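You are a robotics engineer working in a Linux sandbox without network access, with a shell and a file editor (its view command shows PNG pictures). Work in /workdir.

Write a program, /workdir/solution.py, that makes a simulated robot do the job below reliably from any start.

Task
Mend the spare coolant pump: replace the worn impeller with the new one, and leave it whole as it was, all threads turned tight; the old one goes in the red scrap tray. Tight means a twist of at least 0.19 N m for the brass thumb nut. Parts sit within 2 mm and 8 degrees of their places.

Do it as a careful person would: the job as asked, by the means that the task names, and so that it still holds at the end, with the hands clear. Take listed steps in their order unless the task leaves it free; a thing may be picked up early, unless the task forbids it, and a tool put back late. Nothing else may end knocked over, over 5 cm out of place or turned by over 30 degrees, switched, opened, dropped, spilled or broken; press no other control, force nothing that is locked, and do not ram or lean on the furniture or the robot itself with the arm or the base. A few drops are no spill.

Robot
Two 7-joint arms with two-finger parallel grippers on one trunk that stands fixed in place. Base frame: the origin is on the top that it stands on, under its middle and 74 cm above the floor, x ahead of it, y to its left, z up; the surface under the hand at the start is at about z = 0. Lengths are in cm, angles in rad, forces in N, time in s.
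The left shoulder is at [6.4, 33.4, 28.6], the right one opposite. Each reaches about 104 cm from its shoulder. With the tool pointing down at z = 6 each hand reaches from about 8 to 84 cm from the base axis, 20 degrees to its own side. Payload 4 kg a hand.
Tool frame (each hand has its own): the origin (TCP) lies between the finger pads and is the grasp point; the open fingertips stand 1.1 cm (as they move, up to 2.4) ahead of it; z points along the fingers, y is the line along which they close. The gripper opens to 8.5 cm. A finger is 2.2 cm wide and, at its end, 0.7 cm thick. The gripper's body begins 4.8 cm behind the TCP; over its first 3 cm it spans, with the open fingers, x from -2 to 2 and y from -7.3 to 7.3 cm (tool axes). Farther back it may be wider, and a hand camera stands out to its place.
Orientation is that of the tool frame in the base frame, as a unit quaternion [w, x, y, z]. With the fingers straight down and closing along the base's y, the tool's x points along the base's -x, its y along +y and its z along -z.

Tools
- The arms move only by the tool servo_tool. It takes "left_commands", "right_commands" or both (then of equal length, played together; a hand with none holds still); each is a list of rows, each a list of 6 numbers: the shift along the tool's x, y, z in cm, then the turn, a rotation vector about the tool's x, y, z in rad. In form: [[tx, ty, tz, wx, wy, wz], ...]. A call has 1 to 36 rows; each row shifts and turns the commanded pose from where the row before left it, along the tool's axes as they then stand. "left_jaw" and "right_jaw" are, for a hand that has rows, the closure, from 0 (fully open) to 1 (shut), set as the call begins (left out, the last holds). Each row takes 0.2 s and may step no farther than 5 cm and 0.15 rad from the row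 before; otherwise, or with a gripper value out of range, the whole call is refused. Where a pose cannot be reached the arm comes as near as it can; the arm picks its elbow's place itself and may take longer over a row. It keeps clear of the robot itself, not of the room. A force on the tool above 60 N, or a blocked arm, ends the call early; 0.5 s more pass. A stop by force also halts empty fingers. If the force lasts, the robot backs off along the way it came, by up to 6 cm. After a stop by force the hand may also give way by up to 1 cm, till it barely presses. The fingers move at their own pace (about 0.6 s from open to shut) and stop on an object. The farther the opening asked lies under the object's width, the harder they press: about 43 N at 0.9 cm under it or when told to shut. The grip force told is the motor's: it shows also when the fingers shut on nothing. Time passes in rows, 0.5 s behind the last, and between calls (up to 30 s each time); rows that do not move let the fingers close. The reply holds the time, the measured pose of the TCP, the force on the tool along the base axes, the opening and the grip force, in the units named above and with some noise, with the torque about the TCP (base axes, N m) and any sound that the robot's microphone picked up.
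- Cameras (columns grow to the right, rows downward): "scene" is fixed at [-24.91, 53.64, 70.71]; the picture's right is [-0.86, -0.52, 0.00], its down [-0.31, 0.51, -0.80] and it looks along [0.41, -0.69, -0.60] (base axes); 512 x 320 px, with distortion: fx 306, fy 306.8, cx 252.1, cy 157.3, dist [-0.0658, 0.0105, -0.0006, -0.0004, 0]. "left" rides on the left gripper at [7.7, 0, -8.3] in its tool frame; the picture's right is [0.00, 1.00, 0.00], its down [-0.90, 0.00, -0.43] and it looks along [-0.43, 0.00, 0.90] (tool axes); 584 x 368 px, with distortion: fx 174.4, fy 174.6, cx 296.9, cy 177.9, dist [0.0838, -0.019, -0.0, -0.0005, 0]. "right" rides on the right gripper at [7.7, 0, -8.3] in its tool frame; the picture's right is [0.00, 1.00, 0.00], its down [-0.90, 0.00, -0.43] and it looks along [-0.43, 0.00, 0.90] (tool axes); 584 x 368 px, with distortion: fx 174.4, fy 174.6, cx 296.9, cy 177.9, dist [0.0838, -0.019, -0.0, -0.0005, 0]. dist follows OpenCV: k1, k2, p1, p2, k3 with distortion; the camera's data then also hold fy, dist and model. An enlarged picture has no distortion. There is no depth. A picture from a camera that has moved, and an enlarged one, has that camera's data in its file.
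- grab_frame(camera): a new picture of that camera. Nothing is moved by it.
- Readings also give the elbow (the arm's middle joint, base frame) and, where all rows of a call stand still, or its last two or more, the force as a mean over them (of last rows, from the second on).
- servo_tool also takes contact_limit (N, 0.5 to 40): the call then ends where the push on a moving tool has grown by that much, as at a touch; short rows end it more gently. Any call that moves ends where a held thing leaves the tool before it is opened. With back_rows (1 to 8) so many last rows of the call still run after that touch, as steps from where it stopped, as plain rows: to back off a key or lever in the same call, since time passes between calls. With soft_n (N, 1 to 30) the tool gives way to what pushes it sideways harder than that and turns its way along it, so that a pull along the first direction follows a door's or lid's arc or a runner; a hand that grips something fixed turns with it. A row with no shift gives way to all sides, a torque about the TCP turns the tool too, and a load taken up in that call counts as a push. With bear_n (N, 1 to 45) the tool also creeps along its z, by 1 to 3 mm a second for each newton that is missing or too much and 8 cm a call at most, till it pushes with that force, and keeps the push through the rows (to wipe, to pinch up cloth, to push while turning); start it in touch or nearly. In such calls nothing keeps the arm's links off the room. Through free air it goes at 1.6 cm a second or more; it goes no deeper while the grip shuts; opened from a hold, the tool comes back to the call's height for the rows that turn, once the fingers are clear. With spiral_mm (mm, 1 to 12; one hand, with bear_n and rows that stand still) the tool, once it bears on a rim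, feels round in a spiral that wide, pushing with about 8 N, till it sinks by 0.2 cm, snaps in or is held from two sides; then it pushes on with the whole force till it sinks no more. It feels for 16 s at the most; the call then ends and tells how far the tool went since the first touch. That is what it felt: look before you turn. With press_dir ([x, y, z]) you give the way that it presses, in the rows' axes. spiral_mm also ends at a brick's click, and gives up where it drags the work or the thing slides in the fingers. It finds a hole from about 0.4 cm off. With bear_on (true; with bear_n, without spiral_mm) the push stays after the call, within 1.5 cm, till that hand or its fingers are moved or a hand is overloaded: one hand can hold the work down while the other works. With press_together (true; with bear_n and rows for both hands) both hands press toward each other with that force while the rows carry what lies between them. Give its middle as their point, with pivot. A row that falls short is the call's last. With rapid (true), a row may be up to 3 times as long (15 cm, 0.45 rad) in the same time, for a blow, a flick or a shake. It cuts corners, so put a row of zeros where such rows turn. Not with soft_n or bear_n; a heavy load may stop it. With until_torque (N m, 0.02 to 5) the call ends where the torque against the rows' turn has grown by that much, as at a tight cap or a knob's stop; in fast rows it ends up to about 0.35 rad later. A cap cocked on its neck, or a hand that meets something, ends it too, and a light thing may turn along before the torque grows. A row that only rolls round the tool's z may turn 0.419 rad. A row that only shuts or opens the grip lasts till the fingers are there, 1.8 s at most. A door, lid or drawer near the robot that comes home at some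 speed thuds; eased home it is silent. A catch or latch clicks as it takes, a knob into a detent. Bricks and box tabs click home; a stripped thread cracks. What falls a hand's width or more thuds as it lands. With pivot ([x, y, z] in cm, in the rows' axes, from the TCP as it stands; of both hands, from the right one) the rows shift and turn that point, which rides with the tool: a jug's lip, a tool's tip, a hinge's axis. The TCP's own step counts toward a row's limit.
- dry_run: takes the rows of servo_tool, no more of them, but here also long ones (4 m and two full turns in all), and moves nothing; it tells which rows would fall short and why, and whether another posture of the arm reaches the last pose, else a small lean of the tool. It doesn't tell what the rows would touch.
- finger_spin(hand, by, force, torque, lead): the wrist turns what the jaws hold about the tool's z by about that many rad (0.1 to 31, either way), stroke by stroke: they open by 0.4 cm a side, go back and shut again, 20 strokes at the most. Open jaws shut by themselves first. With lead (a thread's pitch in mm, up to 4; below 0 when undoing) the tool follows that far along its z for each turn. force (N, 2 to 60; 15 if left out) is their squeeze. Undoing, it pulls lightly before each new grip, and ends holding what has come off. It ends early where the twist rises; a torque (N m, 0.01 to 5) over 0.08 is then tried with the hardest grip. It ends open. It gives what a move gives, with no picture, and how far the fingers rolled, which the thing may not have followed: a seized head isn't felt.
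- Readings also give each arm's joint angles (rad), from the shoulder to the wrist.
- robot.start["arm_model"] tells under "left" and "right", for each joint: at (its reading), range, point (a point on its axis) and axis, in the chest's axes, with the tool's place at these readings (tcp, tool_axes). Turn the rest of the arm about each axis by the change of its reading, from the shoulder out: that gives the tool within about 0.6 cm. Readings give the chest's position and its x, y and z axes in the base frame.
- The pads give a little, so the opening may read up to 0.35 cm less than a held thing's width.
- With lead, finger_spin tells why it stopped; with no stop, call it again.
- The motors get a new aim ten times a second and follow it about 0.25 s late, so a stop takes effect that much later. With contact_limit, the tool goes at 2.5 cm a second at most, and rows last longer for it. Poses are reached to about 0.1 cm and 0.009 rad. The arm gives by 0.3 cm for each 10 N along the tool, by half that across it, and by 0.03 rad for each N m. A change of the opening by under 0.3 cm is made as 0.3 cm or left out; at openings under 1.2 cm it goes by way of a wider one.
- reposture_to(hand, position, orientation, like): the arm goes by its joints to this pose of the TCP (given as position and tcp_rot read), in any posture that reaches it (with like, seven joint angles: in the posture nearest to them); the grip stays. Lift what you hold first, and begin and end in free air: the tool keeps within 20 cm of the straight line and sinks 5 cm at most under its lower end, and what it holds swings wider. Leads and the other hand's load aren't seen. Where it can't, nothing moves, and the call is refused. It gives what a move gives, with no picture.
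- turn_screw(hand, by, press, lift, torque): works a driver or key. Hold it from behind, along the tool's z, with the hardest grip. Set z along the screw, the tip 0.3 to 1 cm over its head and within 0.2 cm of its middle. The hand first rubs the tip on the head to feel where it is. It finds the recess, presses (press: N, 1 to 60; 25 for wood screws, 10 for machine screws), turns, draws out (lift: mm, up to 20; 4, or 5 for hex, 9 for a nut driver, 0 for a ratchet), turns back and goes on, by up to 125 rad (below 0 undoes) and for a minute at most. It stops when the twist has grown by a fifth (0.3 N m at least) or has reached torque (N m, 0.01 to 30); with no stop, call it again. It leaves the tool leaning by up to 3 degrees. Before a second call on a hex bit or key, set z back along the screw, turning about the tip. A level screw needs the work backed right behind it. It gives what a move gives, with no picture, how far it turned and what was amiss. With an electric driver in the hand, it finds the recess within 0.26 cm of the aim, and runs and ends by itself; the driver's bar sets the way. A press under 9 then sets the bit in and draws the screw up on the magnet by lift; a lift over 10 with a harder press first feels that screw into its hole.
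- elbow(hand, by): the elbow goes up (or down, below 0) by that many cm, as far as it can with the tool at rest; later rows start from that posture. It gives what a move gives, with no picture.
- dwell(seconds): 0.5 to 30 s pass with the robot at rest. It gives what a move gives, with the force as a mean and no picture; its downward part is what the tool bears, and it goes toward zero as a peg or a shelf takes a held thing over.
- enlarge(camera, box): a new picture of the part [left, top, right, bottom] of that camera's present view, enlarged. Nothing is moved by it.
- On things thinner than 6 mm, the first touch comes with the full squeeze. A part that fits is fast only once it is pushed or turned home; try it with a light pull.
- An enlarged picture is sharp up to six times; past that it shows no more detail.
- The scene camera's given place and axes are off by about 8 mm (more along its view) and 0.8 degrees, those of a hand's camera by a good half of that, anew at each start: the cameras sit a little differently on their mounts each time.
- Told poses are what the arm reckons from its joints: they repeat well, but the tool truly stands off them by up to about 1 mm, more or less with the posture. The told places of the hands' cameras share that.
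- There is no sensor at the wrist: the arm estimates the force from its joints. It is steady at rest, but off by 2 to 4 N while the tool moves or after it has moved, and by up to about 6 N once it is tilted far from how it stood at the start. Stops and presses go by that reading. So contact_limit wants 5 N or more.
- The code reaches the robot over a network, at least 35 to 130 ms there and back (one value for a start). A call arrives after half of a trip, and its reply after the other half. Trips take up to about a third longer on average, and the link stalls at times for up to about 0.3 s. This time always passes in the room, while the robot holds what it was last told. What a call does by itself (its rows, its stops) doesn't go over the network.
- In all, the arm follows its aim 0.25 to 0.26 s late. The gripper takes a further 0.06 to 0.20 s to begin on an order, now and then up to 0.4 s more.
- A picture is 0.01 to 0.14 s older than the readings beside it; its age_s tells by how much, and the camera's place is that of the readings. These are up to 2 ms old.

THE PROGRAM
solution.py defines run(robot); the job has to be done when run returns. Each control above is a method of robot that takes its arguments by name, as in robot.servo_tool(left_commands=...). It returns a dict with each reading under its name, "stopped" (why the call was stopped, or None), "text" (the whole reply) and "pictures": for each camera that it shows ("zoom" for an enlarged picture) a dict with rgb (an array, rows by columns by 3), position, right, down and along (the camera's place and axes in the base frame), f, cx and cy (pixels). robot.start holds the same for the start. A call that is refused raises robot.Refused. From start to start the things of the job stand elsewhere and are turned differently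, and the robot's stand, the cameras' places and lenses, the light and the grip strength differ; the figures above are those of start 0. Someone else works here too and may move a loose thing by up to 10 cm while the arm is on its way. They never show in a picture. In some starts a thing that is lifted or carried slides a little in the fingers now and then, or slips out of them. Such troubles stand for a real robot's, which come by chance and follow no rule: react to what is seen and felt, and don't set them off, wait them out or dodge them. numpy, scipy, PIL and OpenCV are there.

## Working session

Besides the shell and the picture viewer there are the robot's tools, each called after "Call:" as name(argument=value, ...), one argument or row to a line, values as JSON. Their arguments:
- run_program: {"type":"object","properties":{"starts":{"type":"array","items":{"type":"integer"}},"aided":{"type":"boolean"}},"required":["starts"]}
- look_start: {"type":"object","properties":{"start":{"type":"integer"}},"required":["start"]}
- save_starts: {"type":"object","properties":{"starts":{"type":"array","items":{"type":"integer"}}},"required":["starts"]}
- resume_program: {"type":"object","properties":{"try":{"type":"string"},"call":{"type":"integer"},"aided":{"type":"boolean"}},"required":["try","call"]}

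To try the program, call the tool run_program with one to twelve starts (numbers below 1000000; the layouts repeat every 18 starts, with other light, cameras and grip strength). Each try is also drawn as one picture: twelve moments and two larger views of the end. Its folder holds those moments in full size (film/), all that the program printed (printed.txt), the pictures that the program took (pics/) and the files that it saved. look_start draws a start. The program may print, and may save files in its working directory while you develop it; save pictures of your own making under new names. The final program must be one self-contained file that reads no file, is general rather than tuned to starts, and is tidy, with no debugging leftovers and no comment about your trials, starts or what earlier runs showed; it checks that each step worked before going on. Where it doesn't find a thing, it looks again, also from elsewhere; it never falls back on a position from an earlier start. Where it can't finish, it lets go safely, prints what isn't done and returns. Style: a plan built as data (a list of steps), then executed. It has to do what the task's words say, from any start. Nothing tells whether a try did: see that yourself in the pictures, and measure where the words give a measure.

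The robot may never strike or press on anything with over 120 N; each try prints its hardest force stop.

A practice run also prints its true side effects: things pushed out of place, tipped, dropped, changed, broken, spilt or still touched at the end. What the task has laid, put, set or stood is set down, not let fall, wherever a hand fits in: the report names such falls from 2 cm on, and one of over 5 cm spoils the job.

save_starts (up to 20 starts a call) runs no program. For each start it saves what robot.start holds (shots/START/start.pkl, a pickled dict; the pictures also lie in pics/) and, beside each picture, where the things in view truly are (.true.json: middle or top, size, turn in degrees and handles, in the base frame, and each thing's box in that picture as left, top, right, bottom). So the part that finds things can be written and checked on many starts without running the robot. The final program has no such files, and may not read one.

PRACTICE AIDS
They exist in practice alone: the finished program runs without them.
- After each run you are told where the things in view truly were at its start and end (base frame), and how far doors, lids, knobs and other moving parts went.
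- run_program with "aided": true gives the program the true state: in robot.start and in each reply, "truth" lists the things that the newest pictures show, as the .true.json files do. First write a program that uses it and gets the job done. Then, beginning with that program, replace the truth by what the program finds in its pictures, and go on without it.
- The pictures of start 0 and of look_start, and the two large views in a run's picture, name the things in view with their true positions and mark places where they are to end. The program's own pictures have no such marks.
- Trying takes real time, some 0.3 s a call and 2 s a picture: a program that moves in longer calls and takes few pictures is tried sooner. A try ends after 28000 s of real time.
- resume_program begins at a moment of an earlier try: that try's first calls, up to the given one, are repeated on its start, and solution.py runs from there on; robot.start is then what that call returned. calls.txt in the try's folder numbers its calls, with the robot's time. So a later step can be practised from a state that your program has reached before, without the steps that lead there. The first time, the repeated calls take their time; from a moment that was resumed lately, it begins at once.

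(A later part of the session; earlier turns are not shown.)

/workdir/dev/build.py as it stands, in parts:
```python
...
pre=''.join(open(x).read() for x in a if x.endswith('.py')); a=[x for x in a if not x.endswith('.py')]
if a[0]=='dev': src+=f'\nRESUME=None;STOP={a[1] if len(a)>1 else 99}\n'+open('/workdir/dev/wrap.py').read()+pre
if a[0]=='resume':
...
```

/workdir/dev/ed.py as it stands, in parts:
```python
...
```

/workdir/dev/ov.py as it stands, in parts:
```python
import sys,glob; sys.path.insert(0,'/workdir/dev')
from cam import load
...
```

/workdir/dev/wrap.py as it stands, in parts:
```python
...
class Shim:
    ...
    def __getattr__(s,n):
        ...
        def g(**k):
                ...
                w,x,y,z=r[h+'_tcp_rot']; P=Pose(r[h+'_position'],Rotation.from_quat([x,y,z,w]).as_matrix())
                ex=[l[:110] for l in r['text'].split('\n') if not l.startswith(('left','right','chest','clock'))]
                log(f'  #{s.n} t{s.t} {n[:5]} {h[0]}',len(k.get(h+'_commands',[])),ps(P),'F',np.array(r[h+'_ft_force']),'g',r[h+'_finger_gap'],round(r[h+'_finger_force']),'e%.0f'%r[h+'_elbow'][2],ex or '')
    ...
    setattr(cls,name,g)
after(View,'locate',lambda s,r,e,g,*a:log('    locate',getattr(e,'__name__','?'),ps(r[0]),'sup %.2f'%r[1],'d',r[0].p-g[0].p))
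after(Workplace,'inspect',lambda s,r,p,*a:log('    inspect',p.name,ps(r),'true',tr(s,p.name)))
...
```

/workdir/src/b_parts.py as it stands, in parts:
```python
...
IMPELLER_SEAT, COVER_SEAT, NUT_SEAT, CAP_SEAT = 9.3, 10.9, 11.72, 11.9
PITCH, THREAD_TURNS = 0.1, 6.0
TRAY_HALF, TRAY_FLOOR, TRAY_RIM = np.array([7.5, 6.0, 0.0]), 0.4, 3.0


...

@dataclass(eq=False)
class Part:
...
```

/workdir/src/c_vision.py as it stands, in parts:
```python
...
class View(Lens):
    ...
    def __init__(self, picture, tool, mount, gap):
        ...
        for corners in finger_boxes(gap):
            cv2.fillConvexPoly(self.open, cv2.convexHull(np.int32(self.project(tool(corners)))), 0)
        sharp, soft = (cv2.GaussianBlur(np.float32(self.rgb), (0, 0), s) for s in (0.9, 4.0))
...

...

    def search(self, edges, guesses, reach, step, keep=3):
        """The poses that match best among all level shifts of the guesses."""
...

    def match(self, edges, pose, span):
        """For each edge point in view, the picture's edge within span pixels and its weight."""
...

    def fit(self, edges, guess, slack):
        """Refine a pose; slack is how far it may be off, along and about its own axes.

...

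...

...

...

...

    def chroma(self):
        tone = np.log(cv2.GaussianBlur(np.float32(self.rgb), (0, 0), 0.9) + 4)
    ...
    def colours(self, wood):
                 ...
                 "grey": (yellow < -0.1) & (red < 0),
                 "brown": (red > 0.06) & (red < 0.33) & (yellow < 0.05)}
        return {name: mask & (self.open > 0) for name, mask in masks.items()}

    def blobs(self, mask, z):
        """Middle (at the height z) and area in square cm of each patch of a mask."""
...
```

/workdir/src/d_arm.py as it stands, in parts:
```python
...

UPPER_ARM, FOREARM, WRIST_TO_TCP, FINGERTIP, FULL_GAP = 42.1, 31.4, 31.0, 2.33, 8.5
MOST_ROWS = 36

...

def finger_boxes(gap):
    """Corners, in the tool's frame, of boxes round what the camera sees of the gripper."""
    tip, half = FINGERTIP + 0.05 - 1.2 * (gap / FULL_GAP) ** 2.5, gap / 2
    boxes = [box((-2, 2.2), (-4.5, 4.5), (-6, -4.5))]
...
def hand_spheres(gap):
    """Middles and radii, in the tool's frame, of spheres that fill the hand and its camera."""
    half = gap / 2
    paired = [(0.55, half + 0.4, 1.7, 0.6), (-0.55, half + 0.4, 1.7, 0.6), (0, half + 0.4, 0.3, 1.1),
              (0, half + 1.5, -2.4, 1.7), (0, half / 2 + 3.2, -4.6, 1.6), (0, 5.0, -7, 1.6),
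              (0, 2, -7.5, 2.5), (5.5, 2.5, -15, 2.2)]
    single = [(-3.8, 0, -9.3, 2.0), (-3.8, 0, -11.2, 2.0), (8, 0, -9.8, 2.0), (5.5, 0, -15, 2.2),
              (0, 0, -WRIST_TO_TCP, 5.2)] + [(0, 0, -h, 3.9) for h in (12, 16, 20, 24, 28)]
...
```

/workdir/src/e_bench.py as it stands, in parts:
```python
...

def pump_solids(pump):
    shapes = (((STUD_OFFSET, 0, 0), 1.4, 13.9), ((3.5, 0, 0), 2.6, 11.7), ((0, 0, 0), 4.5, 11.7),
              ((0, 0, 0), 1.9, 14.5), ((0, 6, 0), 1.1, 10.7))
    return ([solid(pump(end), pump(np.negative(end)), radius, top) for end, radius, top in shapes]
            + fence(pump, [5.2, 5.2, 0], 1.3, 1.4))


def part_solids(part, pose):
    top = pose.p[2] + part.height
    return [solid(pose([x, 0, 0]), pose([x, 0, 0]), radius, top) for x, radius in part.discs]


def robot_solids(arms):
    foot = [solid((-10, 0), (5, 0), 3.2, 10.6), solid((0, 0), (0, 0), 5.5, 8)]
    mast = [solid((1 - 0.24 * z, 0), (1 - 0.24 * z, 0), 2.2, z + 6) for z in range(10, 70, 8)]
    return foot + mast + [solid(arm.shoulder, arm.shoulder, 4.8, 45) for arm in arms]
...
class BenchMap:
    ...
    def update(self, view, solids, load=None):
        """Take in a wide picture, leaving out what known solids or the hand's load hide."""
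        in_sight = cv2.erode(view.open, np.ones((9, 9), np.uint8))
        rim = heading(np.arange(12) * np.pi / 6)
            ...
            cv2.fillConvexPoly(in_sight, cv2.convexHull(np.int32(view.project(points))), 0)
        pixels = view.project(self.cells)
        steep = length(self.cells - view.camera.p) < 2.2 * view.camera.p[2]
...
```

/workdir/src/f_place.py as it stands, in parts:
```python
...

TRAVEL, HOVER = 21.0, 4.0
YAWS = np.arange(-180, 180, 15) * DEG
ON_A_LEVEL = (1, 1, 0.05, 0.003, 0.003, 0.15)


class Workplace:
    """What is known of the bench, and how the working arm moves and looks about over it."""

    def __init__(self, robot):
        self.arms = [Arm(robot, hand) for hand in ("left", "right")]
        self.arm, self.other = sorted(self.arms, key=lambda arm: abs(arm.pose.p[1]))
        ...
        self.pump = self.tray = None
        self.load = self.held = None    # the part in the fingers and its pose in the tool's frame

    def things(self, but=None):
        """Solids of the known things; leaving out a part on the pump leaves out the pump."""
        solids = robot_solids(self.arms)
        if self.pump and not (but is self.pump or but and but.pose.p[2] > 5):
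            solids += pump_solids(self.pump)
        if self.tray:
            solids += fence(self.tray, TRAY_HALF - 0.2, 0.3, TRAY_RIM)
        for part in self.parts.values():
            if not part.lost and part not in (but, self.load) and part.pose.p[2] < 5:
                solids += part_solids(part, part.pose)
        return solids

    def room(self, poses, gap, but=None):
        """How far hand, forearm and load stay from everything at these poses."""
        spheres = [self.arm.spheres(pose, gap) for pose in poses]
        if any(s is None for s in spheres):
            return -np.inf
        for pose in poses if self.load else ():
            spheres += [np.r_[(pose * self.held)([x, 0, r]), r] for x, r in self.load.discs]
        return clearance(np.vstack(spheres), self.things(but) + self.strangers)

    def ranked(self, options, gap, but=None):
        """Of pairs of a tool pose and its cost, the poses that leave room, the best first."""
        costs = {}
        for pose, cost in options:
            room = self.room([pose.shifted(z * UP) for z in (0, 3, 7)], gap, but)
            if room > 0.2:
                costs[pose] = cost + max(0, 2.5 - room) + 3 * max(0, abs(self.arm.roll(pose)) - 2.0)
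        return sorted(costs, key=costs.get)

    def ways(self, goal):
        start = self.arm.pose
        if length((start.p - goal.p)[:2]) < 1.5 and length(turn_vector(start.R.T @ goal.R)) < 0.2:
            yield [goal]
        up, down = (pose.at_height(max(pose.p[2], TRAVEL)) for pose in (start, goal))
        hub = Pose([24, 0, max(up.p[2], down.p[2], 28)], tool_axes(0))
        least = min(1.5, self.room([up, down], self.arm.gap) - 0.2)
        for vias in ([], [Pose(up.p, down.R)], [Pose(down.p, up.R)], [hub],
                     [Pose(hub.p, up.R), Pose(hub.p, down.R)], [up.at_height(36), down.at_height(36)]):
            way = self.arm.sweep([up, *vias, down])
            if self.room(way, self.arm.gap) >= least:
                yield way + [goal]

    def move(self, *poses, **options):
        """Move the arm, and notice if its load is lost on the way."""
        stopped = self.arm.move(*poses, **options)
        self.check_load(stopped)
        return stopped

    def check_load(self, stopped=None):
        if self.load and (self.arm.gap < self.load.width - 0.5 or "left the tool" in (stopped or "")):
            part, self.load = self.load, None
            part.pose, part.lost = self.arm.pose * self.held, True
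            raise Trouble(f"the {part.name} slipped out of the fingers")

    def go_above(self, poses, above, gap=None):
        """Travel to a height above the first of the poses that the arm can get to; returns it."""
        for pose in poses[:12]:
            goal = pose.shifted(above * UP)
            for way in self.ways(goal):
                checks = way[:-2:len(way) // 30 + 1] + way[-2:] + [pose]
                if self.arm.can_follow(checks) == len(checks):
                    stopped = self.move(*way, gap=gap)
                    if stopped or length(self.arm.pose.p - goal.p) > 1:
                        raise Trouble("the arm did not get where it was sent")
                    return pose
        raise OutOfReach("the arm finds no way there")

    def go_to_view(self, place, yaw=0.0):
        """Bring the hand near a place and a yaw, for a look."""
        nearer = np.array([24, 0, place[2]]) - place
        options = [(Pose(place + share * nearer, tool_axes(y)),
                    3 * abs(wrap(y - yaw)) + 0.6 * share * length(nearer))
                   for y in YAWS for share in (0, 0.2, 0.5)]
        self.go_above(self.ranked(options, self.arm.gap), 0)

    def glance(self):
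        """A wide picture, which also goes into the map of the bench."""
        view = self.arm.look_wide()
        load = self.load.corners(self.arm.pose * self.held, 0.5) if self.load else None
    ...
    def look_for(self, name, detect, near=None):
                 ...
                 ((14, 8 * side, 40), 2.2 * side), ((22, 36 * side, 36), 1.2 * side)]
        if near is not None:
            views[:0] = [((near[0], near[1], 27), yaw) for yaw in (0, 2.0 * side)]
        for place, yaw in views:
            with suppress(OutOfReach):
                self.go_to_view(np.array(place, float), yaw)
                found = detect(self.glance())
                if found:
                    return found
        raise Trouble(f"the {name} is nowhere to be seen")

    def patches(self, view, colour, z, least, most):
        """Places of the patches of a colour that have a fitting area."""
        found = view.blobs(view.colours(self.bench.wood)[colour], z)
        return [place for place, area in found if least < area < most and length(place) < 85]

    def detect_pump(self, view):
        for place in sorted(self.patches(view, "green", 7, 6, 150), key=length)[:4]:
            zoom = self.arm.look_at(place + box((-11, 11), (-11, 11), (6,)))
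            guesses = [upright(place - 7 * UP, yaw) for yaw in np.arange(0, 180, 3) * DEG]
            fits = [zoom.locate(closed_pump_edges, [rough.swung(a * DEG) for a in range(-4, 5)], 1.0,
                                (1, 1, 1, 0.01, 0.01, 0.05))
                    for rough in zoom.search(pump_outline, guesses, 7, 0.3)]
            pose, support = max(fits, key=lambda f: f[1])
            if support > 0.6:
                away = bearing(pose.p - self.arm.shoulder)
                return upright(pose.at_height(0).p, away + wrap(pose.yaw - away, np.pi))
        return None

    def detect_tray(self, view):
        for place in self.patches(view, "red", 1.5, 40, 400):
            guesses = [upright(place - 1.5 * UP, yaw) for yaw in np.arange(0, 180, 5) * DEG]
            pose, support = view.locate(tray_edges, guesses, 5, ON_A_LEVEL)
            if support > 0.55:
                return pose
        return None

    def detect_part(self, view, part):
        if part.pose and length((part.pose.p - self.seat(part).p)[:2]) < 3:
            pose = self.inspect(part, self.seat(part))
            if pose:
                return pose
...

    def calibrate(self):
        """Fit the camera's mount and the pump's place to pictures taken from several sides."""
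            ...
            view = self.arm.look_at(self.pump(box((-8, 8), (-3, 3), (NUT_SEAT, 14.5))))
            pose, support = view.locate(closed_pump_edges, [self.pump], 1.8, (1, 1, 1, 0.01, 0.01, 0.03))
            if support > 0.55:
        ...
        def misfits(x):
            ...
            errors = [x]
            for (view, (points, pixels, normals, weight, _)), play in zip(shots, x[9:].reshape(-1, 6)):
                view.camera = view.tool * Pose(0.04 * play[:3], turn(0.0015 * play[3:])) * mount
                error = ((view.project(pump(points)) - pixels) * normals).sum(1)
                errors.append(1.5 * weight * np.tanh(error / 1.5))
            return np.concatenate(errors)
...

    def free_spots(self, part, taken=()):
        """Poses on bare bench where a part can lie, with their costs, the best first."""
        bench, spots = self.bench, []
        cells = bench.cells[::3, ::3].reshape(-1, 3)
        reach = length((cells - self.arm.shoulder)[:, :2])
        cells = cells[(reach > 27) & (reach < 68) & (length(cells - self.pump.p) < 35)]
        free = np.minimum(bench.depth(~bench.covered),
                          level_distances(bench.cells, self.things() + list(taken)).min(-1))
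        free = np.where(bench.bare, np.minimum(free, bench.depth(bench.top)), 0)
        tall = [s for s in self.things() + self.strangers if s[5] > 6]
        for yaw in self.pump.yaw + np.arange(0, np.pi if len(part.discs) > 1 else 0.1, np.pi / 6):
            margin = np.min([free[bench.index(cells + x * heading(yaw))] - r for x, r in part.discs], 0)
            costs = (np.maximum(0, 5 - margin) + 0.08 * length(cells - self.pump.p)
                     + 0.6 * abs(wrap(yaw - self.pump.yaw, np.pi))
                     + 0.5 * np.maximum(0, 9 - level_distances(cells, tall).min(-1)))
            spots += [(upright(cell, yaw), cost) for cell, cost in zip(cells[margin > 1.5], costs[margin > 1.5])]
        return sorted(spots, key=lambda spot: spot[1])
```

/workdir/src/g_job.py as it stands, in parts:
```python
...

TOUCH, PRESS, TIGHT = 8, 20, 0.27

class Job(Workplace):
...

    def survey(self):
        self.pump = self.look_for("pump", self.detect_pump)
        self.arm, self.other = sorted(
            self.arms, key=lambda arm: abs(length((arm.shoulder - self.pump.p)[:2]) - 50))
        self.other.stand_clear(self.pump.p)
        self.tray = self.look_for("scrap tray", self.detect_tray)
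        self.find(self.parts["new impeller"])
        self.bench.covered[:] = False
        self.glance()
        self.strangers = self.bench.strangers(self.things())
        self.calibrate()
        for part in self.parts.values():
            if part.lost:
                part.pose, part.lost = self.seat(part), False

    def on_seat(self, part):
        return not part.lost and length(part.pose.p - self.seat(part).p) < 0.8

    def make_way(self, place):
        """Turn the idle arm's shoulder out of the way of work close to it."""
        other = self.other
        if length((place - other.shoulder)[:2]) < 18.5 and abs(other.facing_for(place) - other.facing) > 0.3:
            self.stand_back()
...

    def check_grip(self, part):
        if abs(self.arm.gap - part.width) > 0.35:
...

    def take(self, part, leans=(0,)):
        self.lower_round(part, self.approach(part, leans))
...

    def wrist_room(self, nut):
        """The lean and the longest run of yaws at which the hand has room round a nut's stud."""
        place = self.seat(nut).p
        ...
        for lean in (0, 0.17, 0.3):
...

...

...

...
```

```bash
cd /workdir && cp -r src /workdir/dev/src_v1 && cat > /tmp/e.py <<'E'
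import sys; sys.path.insert(0,'/workdir/dev')
from ed import *
# ---- parts
cut('b_parts.py','@dataclass(eq=False)',None,'''def turned(rings, walls):
    """The edge model, from any side, of rings (radius, z) and cylinders (radius, z, z)."""
    def edges(eye):
        found = [ring(radius, z, int(16 + 20 * radius)) for radius, z in rings]
        for radius, low, high in walls:
            if length(eye[:2]) > 3 * radius:
                sides = bearing(eye) + np.arccos(radius / length(eye[:2])) * np.array([1, -1])
                found += [np.r_[radius * out + z * UP, UP]
                          for out in heading(sides) for z in np.arange(low + 0.1, high, 0.15)]
        found = np.vstack(found)
        sight = found[:, :3] + np.geomspace(0.003, 0.3, 14)[:, None, None] * (eye - found[:, :3])
        out, z = length(sight[..., :2]) + 0.02, sight[..., 2]
        hidden = [(out < radius) & (z > low + 0.04) & (z < high - 0.04)
                  for radius, low, high in walls]
        return found[~np.any(hidden, (0, 1))]
    return edges


@dataclass(eq=False)
class Part:
    name: str
    colour: str
    edges: Callable       # as seen from above
    outline: Callable     # as seen from any side
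    discs: tuple          # (x, radius, top) of cylinders that cover it
    period: float         # the turn after which it looks the same; 0 if it is round
    neck: float           # its width where it is gripped,
    hold: float           # and the height of the fingertips there
    waist: float          # where it is gripped once it has toppled
    seat: tuple           # its place on the pump
    entry: float          # the height at which it meets the pin or the studs
    pose: Pose = None
    lost: bool = True     # it has to be looked for,
    tumbled: bool = False  # and may lie any way up

    @property
    def radius(self):
        return max(abs(x) + radius for x, radius, _ in self.discs)

    @property
    def breadth(self):
        return max(radius for _, radius, _ in self.discs)

    @property
    def height(self):
        return max(top for *_, top in self.discs)

    @property
    def toppled(self):
        return self.pose.tilt > TOPPLED

    @property
    def width(self):
        return 2 * self.radius if self.toppled else self.neck

    @property
    def opening(self):
        return self.width + 1.3

    def corners(self, pose, margin):
        x, y = self.radius + margin, self.breadth + margin
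        return pose(box((-x, x), (-y, y), (0, self.height)))

    def resting(self, place, axes):
        """Its pose with these axes when it touches the level of a place under its middle."""
        level, slope = axes[2, 2], length(axes[2, :2])
        rise = abs(level) * self.height / 2 + slope * self.breadth
        return Pose(place + rise * UP - axes[:, 2] * self.height / 2, axes)

    def grip(self, yaw, lean=0.0, pose=None):
        """The tool's pose for a grip; a leaning hand grips with the lower corners of its pads."""
        pose, axes = pose or self.pose, tool_axes(yaw, lean)
        up, corner = pose.R[:, 2], pose(self.hold * UP)
        if pose.tilt > TOPPLED:
            depth = self.resting(np.zeros(3), pose.R)(self.waist * UP)[2] - 0.3
            up, corner = UP, pose(self.waist * UP) - min(depth, 0.6 * self.radius, 1.0) * UP
        slope = -axes[:, 0] @ up
        middle = corner + PAD * (1 - abs(slope)) * abs(slope) * up
        return Pose(middle - axes @ [PAD * slope, 0, fingertip(self.width)], axes)


def pump_parts():
    def nut(name, x):
        outline = turned([(1.17, 1.49), (1.18, 0.41), (0.32, 1.46), (0.7, 0), (0.32, 0)],
                         [(1.18, 0.41, 1.49), (0.7, 0, 0.41)])
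        return Part(name, "brass", nut_edges, outline, ((0, 1.2, 1.5),), period=0,
                    neck=2.4, hold=0.4, waist=0.9, seat=(x, 0, NUT_SEAT), entry=STUD_TOP)

    def impeller(name, colour):
        outline = turned([(1.06, 2.6), (2.8, 0.05)], [(1.1, 1.7, 2.6), (2.7, 0, 1.3)])
        return Part(name, colour, impeller_edges, outline, ((0, 2.8, 1.5), (0, 1.1, 2.6)),
                    period=np.pi / 2, neck=2.2, hold=1.72, waist=0.1,
                    seat=(0, 0, IMPELLER_SEAT), entry=PIN_TOP)

    rhomb = [(side * x, radius, 0.8) for x, radius in ((5.8, 1.4), (3.5, 2.6)) for side in (-1, 1)]
    cover = Part("cover", "grey", cover_edges, turned([(1.9, 3.6), (1.9, 0.8)], [(1.9, 0.8, 3.6)]),
                 (*rhomb, (0, 4.2, 0.8), (0, 1.9, 3.6)), period=np.pi,
                 neck=3.8, hold=1.3, waist=2.2, seat=(0, 0, COVER_SEAT), entry=STUD_TOP)
    cap = Part("cap", "white", cap_edges,
               turned([(0.6, 1.4), (0.8, 1.2), (0.8, 0), (0.3, 0)], [(0.8, 0, 1.25)]),
               ((0, 0.8, 1.4),), period=0,
               neck=1.6, hold=0.32, waist=0.6, seat=(0, 0, CAP_SEAT), entry=PIN_TOP)
    parts = [nut("near nut", -STUD_OFFSET), nut("far nut", STUD_OFFSET), cover, cap,
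             impeller("worn impeller", "brown"), impeller("new impeller", "brass")]
    return {part.name: part for part in parts}
''')
sub('b_parts.py','PITCH, THREAD_TURNS = 0.1, 6.0\n','PITCH, THREAD_TURNS = 0.1, 6.0\nTOPPLED = 60 * DEG\n')
# ---- vision: several views at once
cut('c_vision.py','    def search(self','    def match(self','''    def edge_maps(self, blur):
        """For each of twelve directions, how surely such an edge passes near each pixel."""
        du, dv = self.slopes
        near, maps = np.ones((int(blur / 2 + 0.5) * 2 + 1,) * 2, np.uint8), []
        for nu, nv, _ in heading(np.arange(12) * np.pi / 12).astype(np.float32):
            strength = length(du * nu + dv * nv) - 1.5 * length(du * nv - dv * nu)
            strength = np.tanh(np.maximum(strength, 0) / 0.02) * self.open
            maps.append(np.pad(cv2.dilate(strength, near), 1))
        return np.array(maps)

    def scores(self, maps, edges, pose, shifts):
        points, _, normals = self.trace(edges, pose)
        bins = np.round(bearing(normals.T) * 12 / np.pi).astype(int) % 12
        pixels = self.project(pose(points) + shifts[:, None])
        pixels = np.clip(np.round(pixels) + 1, 0, self.size + 1).astype(int)
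        return maps[bins, pixels[..., 1], pixels[..., 0]].mean(1)

''')
cut('c_vision.py','    def fit(self','    def chroma(self','''    def misfit(self, matches, pose):
        points, pixels, normals = matches[:3]
        return ((self.project(pose(points)) - pixels) * normals).sum(1)

''')
sub('c_vision.py','''                 "brown": (red > 0.06) & (red < 0.33) & (yellow < 0.05)}
''','''                 "brown": (red > 0.06) & (red < 0.33) & (yellow < 0.05)}
        light = self.rgb[..., 1] > np.median(np.append(self.rgb[masks["wood"], 1], 128))
        masks["white"] = masks["grey"] & light
''')
open('/workdir/src/c_vision.py','a').write('''
    def clear_of(self, solids, margin):
        """A mask of the open pixels that none of the solids hides."""
        mask, rim = self.open.copy(), heading(np.arange(12) * np.pi / 6)
        for ax, ay, bx, by, radius, top in solids:
            ends = box([0], [0], np.linspace(0, min(top, self.camera.p[2] - 3), 5))
            ends = np.vstack([ends + [ax, ay, 0], ends + [bx, by, 0]])
            self.blank(mask, (ends[:, None] + (radius + margin) * rim).reshape(-1, 3))
        return mask

    def blank(self, mask, points):
        cv2.fillConvexPoly(mask, cv2.convexHull(np.int32(self.project(points))), 0)


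def search(views, edges, guesses, reach, step, keep=3):
    """The poses that match the views best among all level shifts of the guesses."""
    maps = [view.edge_maps(view.pixels_per_cm(guesses[0].p) * step) for view in views]
    ticks = np.arange(-reach, reach + step / 2, step)
    shifts, found = box(ticks, ticks, [0]), []
    for guess in guesses:
        scores = sum(view.scores(m, edges, guess, shifts) for view, m in zip(views, maps))
        for _ in range(3):
            best = scores.argmax()
            found.append((scores[best], guess.shifted(shifts[best])))
            scores[length(shifts - shifts[best]) < 2.5 * step] = 0
    return [pose for _, pose in sorted(found, key=lambda f: -f[0])[:keep]]


def refine(views, edges, guess, slack):
    """Fit a pose to the views; slack is how far it may be off, along and about its own axes.

    Returns the pose and the share of the model's edges that the pictures confirm.
    """
    def posed(x):
        return guess * Pose(x[:3] * slack[:3], turn(x[3:] * slack[3:]))

    x = np.zeros(6)
    for progress in np.linspace(0, 1, 7):
        rows, support = [], 0
        for view in views:
            wide = max(3.0, 0.1 * view.pixels_per_cm(guess.p))
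            span = wide ** (1 - progress) * 2.0 ** progress
            *matches, weight, share = view.match(edges, posed(x), span)
            error = view.misfit(matches, posed(x))
            slopes = [(view.misfit(matches, posed(x + 0.01 * e)) - error) / 0.01 for e in np.eye(6)]
            rows.append(np.array([error, weight, 0 * error + 0.35 * span, *slopes]))
            support += (weight * (np.abs(error) < max(1, 0.3 * wide))).mean() * min(1, share / 0.55)
        error, weight, scale, *slopes = np.hstack(rows)
        slopes, change = np.array(slopes), np.zeros(6)
        for _ in range(4):
            pull = slopes * weight / (1 + ((error + change @ slopes) / scale) ** 2)
            change = -np.linalg.solve(pull @ slopes.T + 2 * np.eye(6), pull @ error + 2 * x)
        x = x + change
    return posed(x), support / len(views)


def locate(views, edges, guesses, reach, slack):
    rough = search(views, edges, guesses, reach, max(0.08, reach / 22))
    return max((refine(views, edges, pose, slack) for pose in rough), key=lambda fit: fit[1])
''')
sub('c_vision.py','''            cv2.fillConvexPoly(self.open, cv2.convexHull(np.int32(self.project(tool(corners)))), 0)''','''            self.blank(self.open, tool(corners))''')
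# ---- arm
sub('d_arm.py','''UPPER_ARM, FOREARM, WRIST_TO_TCP, FINGERTIP, FULL_GAP = 42.1, 31.4, 31.0, 2.33, 8.5
''','''UPPER_ARM, FOREARM, WRIST_TO_TCP = 42.1, 31.4, 31.0
FULL_GAP, PAD = 8.5, 1.1
''','''def finger_boxes(gap):''','''def fingertip(gap):
    """How far the fingertips stand ahead of the TCP."""
    return 2.38 - 1.2 * (abs(gap) / FULL_GAP) ** 2.5


def finger_boxes(gap):''','''FINGERTIP + 0.05 - 1.2 * (gap / FULL_GAP) ** 2.5, gap / 2''','''fingertip(gap), gap / 2''')
cut('d_arm.py','''    half = gap / 2
    paired''','    single =','''    tip, half = fingertip(gap), gap / 2
    paired = [(x, half + 0.35, tip - h, 0.4) for x in (-0.75, 0, 0.75) for h in (0.4, 1.1)]
    paired += [(0, half + 0.4, 0.1, 1.1), (0, half + 1.5, -2.4, 1.7), (0, 5, -7, 1.6),
               (0, half / 2 + 3.2, -4.6, 1.6), (0, 2, -7.5, 2.5), (5.5, 2.5, -15, 2.2)]
''')
# ---- bench
cut('e_bench.py','def pump_solids','def robot_solids','''def pump_solids(pump):
    """The bare pump: flange, outlet, shaft pin, studs and base plate."""
    bars = (((STUD_OFFSET, 0, 0), 1.4), ((3.5, 0, 0), 2.6), ((0, 0, 0), 4.5), ((0, 6, 0), 1.1))
    pins = ((-STUD_OFFSET, STUD_TOP), (0, PIN_TOP), (STUD_OFFSET, STUD_TOP))
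    return ([solid(pump(end), pump(np.negative(end)), radius, COVER_SEAT) for end, radius in bars]
            + [solid(pump([x, 0, 0]), pump([x, 0, 0]), 0.3, top) for x, top in pins]
            + fence(pump, [5.2, 5.2, 0], 1.3, 1.4))


def part_solids(part, pose):
    tops = [(pose([x, 0, top]), radius) for x, radius, top in part.discs]
    return [solid(top, top, radius, top[2]) for top, radius in tops]


''')
cut('e_bench.py','        in_sight = cv2.erode','        pixels = view.project(self.cells)','''        in_sight = cv2.erode(view.open, np.ones((9, 9), np.uint8)) & view.clear_of(solids, 0.7)
        if load is not None:
            view.blank(in_sight, load)
''')
E
python3 /tmp/e.py
```

```text
(no output)
```

```bash
cd /workdir && cat > /tmp/e.py <<'E'
import sys; sys.path.insert(0,'/workdir/dev')
from ed import *
F='f_place.py'
cut(F,'TRAVEL, HOVER','class Workplace','''TRAVEL, HOVER = 21.0, 4.0
HUB = Pose([20, 0, 28], tool_axes(0))
YAWS = np.arange(-180, 180, 15) * DEG
LEANS = np.arange(-60, 46, 7.5) * DEG
ON_A_LEVEL, ANY_WAY_UP = (1, 1, 0.05, 0.003, 0.003, 0.15), (1, 1, 1, 0.3, 0.3, 0.05)
ATTITUDES = [turn(tilt * heading(side)) for tilt in np.arange(0, 181, 15) * DEG
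             for side in np.linspace(0, 2 * np.pi, int(22 * np.sin(tilt)) + 1, endpoint=False)]


''')
cut(F,'        self.load = self.held','    def room(','''        self.load = self.held = None    # the part in the fingers and its pose in the tool's frame
        self.failures, self.dice = 0, np.random.default_rng(0)

    def seat(self, part):
        return self.pump * Pose(part.seat)

    def on_seat(self, part):
        if part.lost or part.pose.tilt > 0.1:
            return False
        off = part.pose.p - self.seat(part).p
        return length(off[:2]) < 0.3 and abs(off[2]) < 0.8

    def things(self, but=None):
        """Solids of the known things; leaving out a seated part leaves out the whole pump."""
        with_pump = but is not self.pump and not (but and self.on_seat(but))
        solids = robot_solids(self.arms) + (pump_solids(self.pump) if with_pump else [])
        if self.tray:
            solids += fence(self.tray, TRAY_HALF - 0.2, 0.3, TRAY_RIM)
        for part in self.parts.values():
            if not (part.lost or part in (but, self.load) or self.on_seat(part) and not with_pump):
                solids += part_solids(part, part.pose)
        return solids

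''')
sub(F,'for x, r in self.load.discs]','for x, r, _ in self.load.discs]')
cut(F,'    def ranked(','    def move(','''    def ranked(self, options, gap, but=None):
        """Of pairs of a tool pose and its cost, the poses that leave room, the best first.

        After failures the costs are shaken up, so that the same thing is not tried for ever.
        """
        costs = {}
        for pose, cost in options:
            room = self.room([pose.shifted(z * UP) for z in (0, 3, 7)], gap, but)
            if room > 0.05:
                costs[pose] = (cost + max(0, 2.5 - room) + self.failures * self.dice.random()
                               + 3 * max(0, abs(self.arm.roll(pose)) - 2.0))
        return sorted(costs, key=costs.get)

    def ways(self, goal):
        """Clear ways to a pose: up, across and down, then also shying from the idle arm."""
        start, gap = self.arm.pose, self.arm.gap
        if length((start.p - goal.p)[:2]) < 1.5 and length(row_between(start, goal)[3:]) < 0.2:
            yield [goal]
        for shy in (0, 5):
            up, down = (pose.shifted(shy * heading(bearing(pose.p - self.other.shoulder)))
                        .at_height(max(pose.p[2], TRAVEL)) for pose in (start, goal))
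            hub = HUB.at_height(max(up.p[2], down.p[2], HUB.p[2]))
            least = np.clip(self.room([up, down], gap) - 0.2, 0, 1.5)
            slants = [between(*leg, share) for leg in ((start, up), (goal, down))
                      for share in (0.25, 0.5, 0.75)]
            if shy and self.room(slants, gap) < 1:
                return
            for vias in ([], [Pose(up.p, down.R)], [Pose(down.p, up.R)], [hub],
                         [Pose(hub.p, up.R), Pose(hub.p, down.R)],
                         [up.at_height(36), down.at_height(36)]):
                way = self.arm.sweep([up, *vias, down])
                if self.room(way, gap) >= least:
                    yield way + [goal]

''')
cut(F,'    def check_load(','    def glance(','''    def check_load(self, stopped=None):
        if self.load and ("left the tool" in str(stopped) or self.arm.gap < self.load.width - 0.5):
            part, self.load = self.load, None
            part.pose, part.lost, part.tumbled = self.arm.pose * self.held, True, True
            raise Trouble(f"the {part.name} slipped out of the fingers")

    def go_above(self, poses, above, gap=None):
        """Travel to a height above an early one of the poses that the arm gets to; returns it."""
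        for rank in np.unique(np.int32(np.geomspace(1, len(poses) + 0.5, 20))) if poses else ():
            pose = poses[rank - 1]
            goal = pose.shifted(above * UP)
            for way in self.ways(goal):
                checks = way[:-2:len(way) // 30 + 1] + way[-2:] + [pose]
                if self.arm.can_follow(checks) == len(checks):
                    stopped = self.move(*way, gap=gap)
                    if stopped or length(self.arm.pose.p - goal.p) > 1:
                        raise Trouble("the arm did not get where it was sent")
                    return pose
        raise OutOfReach("the arm finds no way there")

    def go_to_view(self, place, yaw=0.0):
        """Bring the hand near a place and a yaw, for a look."""
        nearer = HUB.at_height(max(place[2], TRAVEL)).p - place
        options = [(Pose(place + share * nearer, tool_axes(y)),
                    3 * abs(wrap(y - yaw)) + 0.6 * share * length(nearer))
                   for y in YAWS for share in (0, 0.2, 0.5, 0.8)]
        options = [option for option in options if self.room(option[:1], self.arm.gap) > 1]
        self.go_above(self.ranked(options, self.arm.gap), 0)

''')
cut(F,'        if near is not None:','    def calibrate(','''        if near is not None:
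            views[:0] = [((near[0], near[1] + aside * side, 27), yaw * side)
                         for aside, yaw in ((0, 0), (0, 3.0), (-18, 1.6), (5, 1.6))]
        for place, yaw in views:
            with suppress(OutOfReach):
                self.go_to_view(np.array(place, float), yaw)
                found = detect(self.glance())
                if found:
                    return found
        raise Trouble(f"the {name} is nowhere to be seen")

    def patches(self, view, colour, z, least, most):
        """Places of the patches of a colour that have a fitting area and are no known part."""
        known = [solid for part in self.parts.values() if part.colour == colour and not part.lost
                 for solid in part_solids(part, part.pose)]
        found = view.blobs(view.colours(self.bench.wood)[colour] & view.clear_of(known, 0.2), z)
        return [place for place, area in found if least < area < most and length(place) < 85]

    def detect_pump(self, view):
        for place in sorted(self.patches(view, "green", 7, 6, 150), key=length)[:4]:
            zoom = [self.arm.look_at(place + box((-11, 11), (-11, 11), (6,)))]
            guesses = [upright(place - 7 * UP, yaw) for yaw in np.arange(0, 180, 3) * DEG]
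            fits = [locate(zoom, closed_pump_edges, [rough.swung(a * DEG) for a in range(-4, 5)],
                           1.0, (1, 1, 1, 0.01, 0.01, 0.05))
                    for rough in search(zoom, pump_outline, guesses, 7, 0.3)]
            pose, support = max(fits, key=lambda fit: fit[1])
            if support > 0.6:
                away = bearing(pose.p - self.arm.shoulder)
                return upright(pose.at_height(0).p, away + wrap(pose.yaw - away, np.pi))
        return None

    def detect_tray(self, view):
        for place in self.patches(view, "red", 1.5, 40, 400):
            guesses = [upright(place - 1.5 * UP, yaw) for yaw in np.arange(0, 180, 5) * DEG]
            pose, support = locate([view], tray_edges, guesses, 5, ON_A_LEVEL)
            if support > 0.55:
                return pose
        return None

    def detect_part(self, view, part):
        area, last = np.pi * part.radius * part.breadth, part.pose or self.pump
        places = self.patches(view, part.colour, part.height / 3, 0.3 * area, 2.5 * area)
        if part.tumbled:
            on_top = self.patches(view, part.colour, PIN_TOP, 0.3 * area, 2.5 * area)
            places += [place for place in on_top if length((place - self.pump.p)[:2]) < 8]
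        for place in sorted(places, key=lambda place: length((place - last.p)[:2]))[:5]:
            if part.tumbled:
                pose = self.examine(part, place)
            else:
                pose = self.inspect(part, upright(place * [1, 1, 0], last.yaw), 2, part.period / 2)
            if pose and all(other.lost or length(other.pose.p - pose.p) > 1
                            for other in self.parts.values() if other.colour == part.colour):
                return pose
        return None

    def inspect(self, part, guess, reach=1.0, swing=0.1):
        """An upright part's pose from a close look near a guess, or None if it is not there."""
        view = self.arm.look_at(part.corners(guess, reach))
        turns = np.arange(-swing, swing + 0.01, 0.05) if part.period else [0]
        guesses = [guess.swung(angle) for angle in turns]
        pose, support = locate([view], part.edges, guesses, reach, ON_A_LEVEL)
        return upright(pose.at_height(guess.p[2]).p, pose.yaw) if support > 0.55 else None

    def examine(self, part, place):
        return None

    def find(self, part):
        if part.lost:
            part.pose = self.look_for(part.name, lambda view: self.detect_part(view, part),
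                                      part.pose and part.pose.p)
            part.lost = False

''')
sub(F,'''view.locate(closed_pump_edges, [self.pump], 1.8, (1, 1, 1, 0.01, 0.01, 0.03))''','''locate([view], closed_pump_edges, [self.pump], 1.8,
                                   (1, 1, 1, 0.01, 0.01, 0.03))''',
'''            for (view, (points, pixels, normals, weight, _)), play in zip(shots, x[9:].reshape(-1, 6)):''','''            for (view, (*matches, weight, _)), play in zip(shots, x[9:].reshape(-1, 6)):''',
'''                error = ((view.project(pump(points)) - pixels) * normals).sum(1)
                errors.append(1.5 * weight * np.tanh(error / 1.5))''','''                errors.append(1.5 * weight * np.tanh(view.misfit(matches, pump) / 1.5))''')
cut(F,'    def free_spots(',None,'''    def free_spots(self, part, taken=()):
        """Poses on bare bench where a part can lie, with their costs, the best first."""
        bench, spots = self.bench, []
        cells = bench.cells[::3, ::3].reshape(-1, 3)
        reach = length((cells - self.arm.shoulder)[:, :2])
        cells = cells[(reach > 27) & (reach < 68) & (length(cells - self.pump.p) < 35)]
        free = np.minimum(bench.depth(~bench.covered),
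                          level_distances(bench.cells, self.things() + list(taken)).min(-1))
        free = np.where(bench.bare, np.minimum(free, bench.depth(bench.top)), 0)
        tall = [solid for solid in self.things() + self.strangers if solid[5] > 6]
        awkward = (0.08 * length((cells - self.seat(part).p)[:, :2])
                   + 0.5 * np.maximum(0, 9 - level_distances(cells, tall).min(-1))
                   + 0.3 * np.maximum(0, 20 - length((cells - self.other.shoulder)[:, :2]))
                   + 0.2 * np.maximum(0, -cells[:, 0]))
        for angle in np.arange(-90, 90, 30) * DEG if part.radius > part.breadth else [0]:
            along = heading(self.pump.yaw + angle)
            margin = np.min([free[bench.index(cells + x * along)] - r for x, r, _ in part.discs], 0)
            costs = awkward + np.maximum(0, 5 - margin) + 0.6 * abs(angle)
            spots += [(costs[k], k, bearing(along)) for k in np.flatnonzero(margin > 1.5)]
        spots, chosen = sorted(spots), []
        while spots and len(chosen) < 25:
            cost, best, yaw = spots[0]
            chosen.append((upright(cells[best], yaw), cost))
            spots = [spot for spot in spots if length(cells[spot[1]] - cells[best]) > 2.5]
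        return chosen
''')
G='g_job.py'
cut(G,'    def survey(','    def make_way(','''    def survey(self):
        self.pump = self.look_for("pump", self.detect_pump)
        self.arm, self.other = sorted(
            self.arms, key=lambda arm: abs(length((arm.shoulder - self.pump.p)[:2]) - 50))
        self.note_closed_pump()
        self.other.stand_clear(self.pump.p)
        self.tray = self.look_for("scrap tray", self.detect_tray)
        self.find(self.parts["new impeller"])
        self.bench.covered[:] = False
        self.glance()
        self.strangers = self.bench.strangers(self.things())
        self.calibrate()
        self.note_closed_pump()

    def note_closed_pump(self):
        for part in self.parts.values():
            if part.name != "new impeller":
                part.pose, part.lost = self.seat(part), False

''')
cut(G,'        other = self.other\n','    def check_grip(','''        swing = abs(self.other.facing_for(place) - self.other.facing)
        if length((place - self.other.shoulder)[:2]) < 18.5 and swing > 0.3:
            self.stand_back()
            self.other.stand_clear(place)

    def grips(self, part, leans):
        """Grips of a part, the best first; one of the cover has to suit its seat as well."""
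        axis, grips = part.pose.R[:, 2], []
        for yaw in YAWS + bearing(axis):
            askew = abs(axis @ heading(yaw + np.pi / 2))
            if askew < 0.2:
                grips += [(part.grip(yaw, lean), 5 * askew) for lean in leans]
            if part.toppled and (askew < 0.2 or askew > 0.95 and part.name == "cap"):
                grips += [(part.grip(yaw).shifted(aside * heading(yaw)), askew + abs(aside))
                          for aside in (-0.7, 0, 0.7)]
        options = []
        for grip, cost in grips:
            relative = part.pose.inverse() * grip
            cost += 0.3 * abs(grip.yaw) + 3 * (np.pi - relative.tilt)
            if part.name == "cover":
                seated = self.seat(part) * relative
                cramped = self.room([seated], part.opening, self.pump) < 2
                cost += 0.5 * abs(seated.yaw) + 10 * cramped
            options.append((grip, cost))
        return self.ranked(options, part.opening, part)

    def approach(self, part, leans):
        """Hover over a part, following it if it has been moved; returns the pose for the grip."""
        for _ in range(6):
            self.find(part)
            self.make_way(part.pose.p)
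            grip = self.go_above(self.grips(part, leans), HOVER, part.opening)
            if self.on_seat(part) or part.tumbled:
                return grip
            seen = self.inspect(part, part.pose)
            part.lost = not seen
            if seen:
                shift, part.pose = seen.p - part.pose.p, seen
                if length(shift) < 0.25:
                    return grip.shifted(shift)
        raise Trouble(f"the {part.name} is not where it was seen")

    def lower_round(self, part, grip):
        """Bring the open fingers down on both sides of a part."""
        self.move(grip, step=0.45, contact_limit=TOUCH)
        if length(self.arm.pose.p - grip.p) > 0.3:
            raise Trouble(f"the fingers did not get down round the {part.name}")

''')
cut(G,'    def take(','    def wrist_room(','''    def take(self, part, leans=LEANS):
        grip = self.approach(part, leans)
        try:
            self.lower_round(part, grip)
            self.arm.set_gap(0)
            self.check_grip(part)
        except Trouble:
            part.lost = part.tumbled = not self.on_seat(part)
            raise
        self.load, self.held = part, self.arm.pose.inverse() * part.pose
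        rise = part.entry + 0.8 - part.pose.p[2] if part.pose.p[2] > 5 else 0
        self.move(self.arm.pose.shifted(max(rise, 1.0) * UP), step=0.4)

    def let_go(self):
        part, self.load = self.load, None
        self.arm.set_gap(part.opening)
        part.pose = self.arm.pose * self.held
        self.move(self.arm.pose.shifted(HOVER * UP), step=1.5)

    def set_down(self, goal, level):
        """Lower the load to the tool pose goal until it touches, let go and see where it lies."""
        part = self.load
        self.move(goal.shifted(1.8 * UP), contact_limit=TOUCH)
        self.move(goal.shifted(-0.8 * UP), step=0.2, contact_limit=TOUCH)
        self.let_go()
        guess = upright(part.pose.at_height(level).p, part.pose.yaw)
        seen = not part.tumbled and self.inspect(part, guess, 1.5, 0.3)
        part.pose, part.lost, part.tumbled = seen or part.pose, not seen, not seen

    def righted(self):
        """The load's axes at the lean that stands it upright, or else lays it on its side."""
        x, y, z = self.held.R[:, 2]
        leans = np.array([0, -1, 1, -2, 2]) * np.pi / 2 - np.arctan2(x, -z) * (abs(y) < 0.7)
        lean = next(lean for lean in leans if LEANS[0] - 0.03 < lean < LEANS[-1] + 0.03)
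        return tool_axes(0, lean) @ self.held.R

    def easy_to_take(self, part, pose):
        """Whether the hand will have room for its next grip of a part that lies at this pose."""
        grips = [part.grip(bearing(pose.R[:, 2]) + side, lean * np.sin(pose.tilt), pose)
                 for side, lean in ((0, LEANS[-2]), (np.pi, LEANS[1]))]
        return any(self.room([grip, grip.at_height(TRAVEL)], part.opening) > 1.5 for grip in grips)

    def lay_aside(self):
        part, cover = self.load, self.parts["cover"]
        for _ in range(4):
            kept = self.free_spots(cover)[:1] if part is not cover and self.on_seat(cover) else []
            options = []
            for spot, cost in self.free_spots(part, part_solids(cover, kept[0][0]) if kept else []):
                lying = part.resting(spot.p, self.righted())
                for angle in (0, np.pi) if part is cover else YAWS[::2]:
                    pose = lying.swung(spot.yaw + angle - lying.yaw, spot.p)
                    tool, hard = pose * self.held.inverse(), not self.easy_to_take(part, pose)
                    options.append((tool, cost + 0.4 * abs(tool.yaw) + 5 * hard))
            goal = self.go_above(self.ranked(options, part.opening), 12)
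            self.glance()
            distances = level_distances(self.bench.cells, part_solids(part, goal * self.held))
            if (self.bench.covered & (distances.min(-1) < 1.2)).sum() < 4:
                self.move(goal.shifted(HOVER * UP))
                return self.set_down(goal, 0)
        raise Trouble(f"there is no free place for the {part.name}")

    def put_on_bench(self, part):
        """See that a part stands upright on the bench, turning it over in stages if need be."""
        for _ in range(6):
            self.find(part)
            if part.pose.p[2] < 5 and not part.tumbled:
                return
            self.take(part, (0,) if self.on_seat(part) else LEANS)
            self.lay_aside()
        raise Trouble(f"the {part.name} does not stand on the bench")

    def in_tray(self, part):
        middle = self.tray.inverse()(part.pose(part.height / 2 * UP))
        return not part.lost and (np.abs(middle) < TRAY_HALF + [-1.5, -1.5, 2.3]).all()

    def scrap(self, part):
        self.find(part)
        if self.in_tray(part) and self.failures > 2:
            return
        self.take(part, (0,) if self.on_seat(part) else LEANS)
        for _ in range(4):
            options = []
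            for spot in box((-3, 0, 3), (-1.5, 0, 1.5), (TRAY_FLOOR,)):
                for lean in LEANS:
                    lying = part.resting(self.tray(spot), tool_axes(0, lean) @ self.held.R)
                    cost = 6 * np.sin(lying.tilt) + 0.15 * length(spot)
                    options += [(lying.swung(yaw, self.tray(spot)) * self.held.inverse(),
                                 cost + 0.2 * abs(yaw)) for yaw in YAWS[::2] if cost < 3.6]
            goal = self.go_above(self.ranked(options, part.opening), 15)
            before = self.tray
            self.tray = (self.detect_tray(self.glance())
                         or self.look_for("scrap tray", self.detect_tray))
            swing = wrap(self.tray.yaw - before.yaw, np.pi)
            if length(self.tray.p - before.p) < 0.8 and abs(swing) < 0.1:
                break
        self.set_down(self.go_above([goal], HOVER + 1), TRAY_FLOOR)
        self.tray = self.look_for("scrap tray", self.detect_tray, self.arm.pose.p)
        self.find(part)
        if not self.in_tray(part):
            raise Trouble(f"the {part.name} is not in the tray")

''')
sub(G,'return self.remove(nut)','return self.put_on_bench(nut)','return self.find(nut)','return self.put_on_bench(nut)',
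'''        place = self.seat(nut).p
        yaws = bearing(place - self.arm.shoulder)''','''        seat = self.seat(nut)
        yaws = bearing(seat.p - self.arm.shoulder)''','nut.grip(yaw, lean, place)','nut.grip(yaw, lean, seat)',
'[0] if len(part.discs) > 1 else','[0] if part.name == "cover" else','part.grip(yaw, 0, self.seat(part).p)','part.grip(yaw, 0, self.seat(part))',
'''view.locate(part.edges, [guess], 0.25, (0.2, 0.2, 0.04, 0.005, 0.005, 0.05))''','''locate([view], part.edges, [guess], 0.25,
                               (0.2, 0.2, 0.04, 0.005, 0.005, 0.05))''',
'''        try:
            self.take(part, (lean,))
        except OutOfReach:
            self.take(part, np.arange(-60, 41, 10) * DEG)
            self.lay_aside()
''','''        self.put_on_bench(part)
        try:
            self.take(part, (lean,))
        except OutOfReach:
            self.take(part)
            self.lay_aside()
            self.put_on_bench(part)
''','TOUCH, PRESS, TIGHT = 8, 20, 0.27','TOUCH, PRESS, TIGHT = 8, 25, 0.27','contact_limit=PRESS + 5','contact_limit=PRESS',
'self.go_to_view(np.array([26.0, 0.0, 36.0]))','self.go_to_view(HUB.at_height(36).p)')
sub('h_plan.py','Job.remove','Job.put_on_bench')
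s=open('/workdir/dev/wrap.py').read()
s=s.replace("""after(View,'locate',lambda s,r,e,g,*a:log('    locate',getattr(e,'__name__','?'),ps(r[0]),'sup %.2f'%r[1],'d',r[0].p-g[0].p))""","""_locate=locate
def locate(v,e,g,*a):
    r=_locate(v,e,g,*a); log('    locate',getattr(e,'__name__','?'),ps(r[0]),'sup %.2f'%r[1],'d',r[0].p-g[0].p); return r
after(Workplace,'examine',lambda s,r,p,pl:log('    examine',p.name,pl,'->',r and (r([0,0,p.height/2]),round(r.tilt/DEG),round(bearing(r.R[:,2])/DEG)),'true',tr(s,p.name)))""").replace("('left','right','chest','clock')","('left','right','chest','clock','head')")
open('/workdir/dev/wrap.py','w').write(s)
E
python3 /tmp/e.py && cat > dev/p2.py <<'E'

def prelude(job):
    """tip parts over on purpose and photograph them"""
    import types
    def shots(part,tag):
        mid=part.pose([0,0,part.height/2])
        side=np.sign(job.other.shoulder[1])
        for h,yaw in ((26,0),(8,0),(8,2.1*side)):
            job.go_to_view(mid+h*UP,yaw)
            if h>20: job.glance()
            r=part.radius+2.5
            job.arm.look_at(mid+box((-r,r),(-r,r),(0,)))
            T=min(tr(job,part.name),key=lambda t:length(np.array(t[0])-mid))
            part.pose=part.pose.shifted(np.array(T[0])-mid); mid=np.array(T[0])
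        _print(tag,part.name,len(job.arm.robot.pics)-1,T,'believed tilt',round(part.pose.tilt/DEG),round(bearing(part.pose.R[:,2])/DEG))
        part.lost=False
    for name in NAMES:
        part=job.parts[name]
        try:
            for pick,drop in ((-52.5,37.5),(37.5,-52.5)):
                if part.tumbled:
                    g=part.grip(bearing(part.pose.R[:,2])+np.pi,pick*DEG); job.grips=lambda p,l:[g]
                job.take(part,(pick*DEG,)); part.tumbled=True; job.__dict__.pop('grips',None)
                job.righted=lambda:tool_axes(0,drop*DEG)@job.held.R
                job.easy_to_take=lambda p,pose:drop<0 or job.room([p.grip(bearing(pose.R[:,2])+np.pi,37.5*DEG,pose)],p.opening)>2
                job.lay_aside(); shots(part,drop)
        except Trouble as t:
            _print('trouble',name,t); job.__dict__.pop('grips',None); job.recover()
NAMES=('near nut','cap','new impeller')
E
python3 dev/build.py resume 028_start4 6 6 dev/p2.py
```

```text
call 175
```

Call:
resume_program(
  try="runs/028_start4",
  call=175,
  aided=true,
)

```text
start 4: the program ran to its end; ended at 503 s after 86 calls; force stops 0; side effects: pump impeller is still touched; picture: runs/029_start4/film.png
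truly, at the start (base frame, cm): new impeller middle [15.6, -26.3, 1.3], turned 104.0 degrees; pump cover middle [11.2, -10.0, 12.7], turned -90.0 degrees; brass thumb nut middle [11.2, -4.2, 12.5], turned -90.0 degrees; brass thumb nut middle [11.2, -15.8, 12.5], turned -90.0 degrees; red scrap tray top [24.3, 10.6, 0.4], turned -114.0 degrees; leaflet middle [42.0, -31.5, 13.3], turned -110.0 degrees
truly, at the end (base frame, cm): new impeller middle [37.6, 6.0, 15.9], turned -91.0 degrees; pump cover middle [27.0, -11.9, 1.8], turned -60.0 degrees; white shaft cap middle [23.7, -24.0, 0.8], turned -97.0 degrees; brass thumb nut middle [0.0, -21.0, 0.8], turned 22.0 degrees; brass thumb nut middle [32.8, -1.5, 0.8], turned 17.0 degrees; worn impeller middle [25.1, 11.0, 1.7], turned -90.0 degrees; red scrap tray top [24.3, 10.6, 0.4], turned -114.0 degrees; red scrap tray middle [24.3, 10.6, 1.5], turned -114.0 degrees; small blue bin middle [52.2, 36.0, 5.0], turned -86.0 degrees; leaflet middle [42.0, -31.5, 13.3], turned -110.0 degrees
trouble near nut the arm finds no way there
37.5 cap 5 ([40.5, 3.8, 0.7], 177.0, 180) believed tilt 90 29
-52.5 cap 10 ([23.7, -24.0, 0.8], -97.0, 86) believed tilt 180 -54
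trouble new impeller the arm did not get where it was sent
)
                               ~~~~~~~^^^^^
  File "solution.py", line 1552, in prelude
    _print('trouble',name,t); job.__dict__.pop('grips',None); job.recover()
                                                              ~~~~~~~~~~~^^
  File "solution.py", line 1405, in recover
    self.lay_aside()
    ~~~~~~~~~~~~~~^^
  File "solution.py", line 1155, in lay_aside
    goal = self.go_above(self.ranked(options, part.opening), 12)
  File "solution.py", line 869, in go_above
    raise Trouble("the arm did not get where it was sent")
<run_path>.Trouble: the arm did not get where it was sent
```

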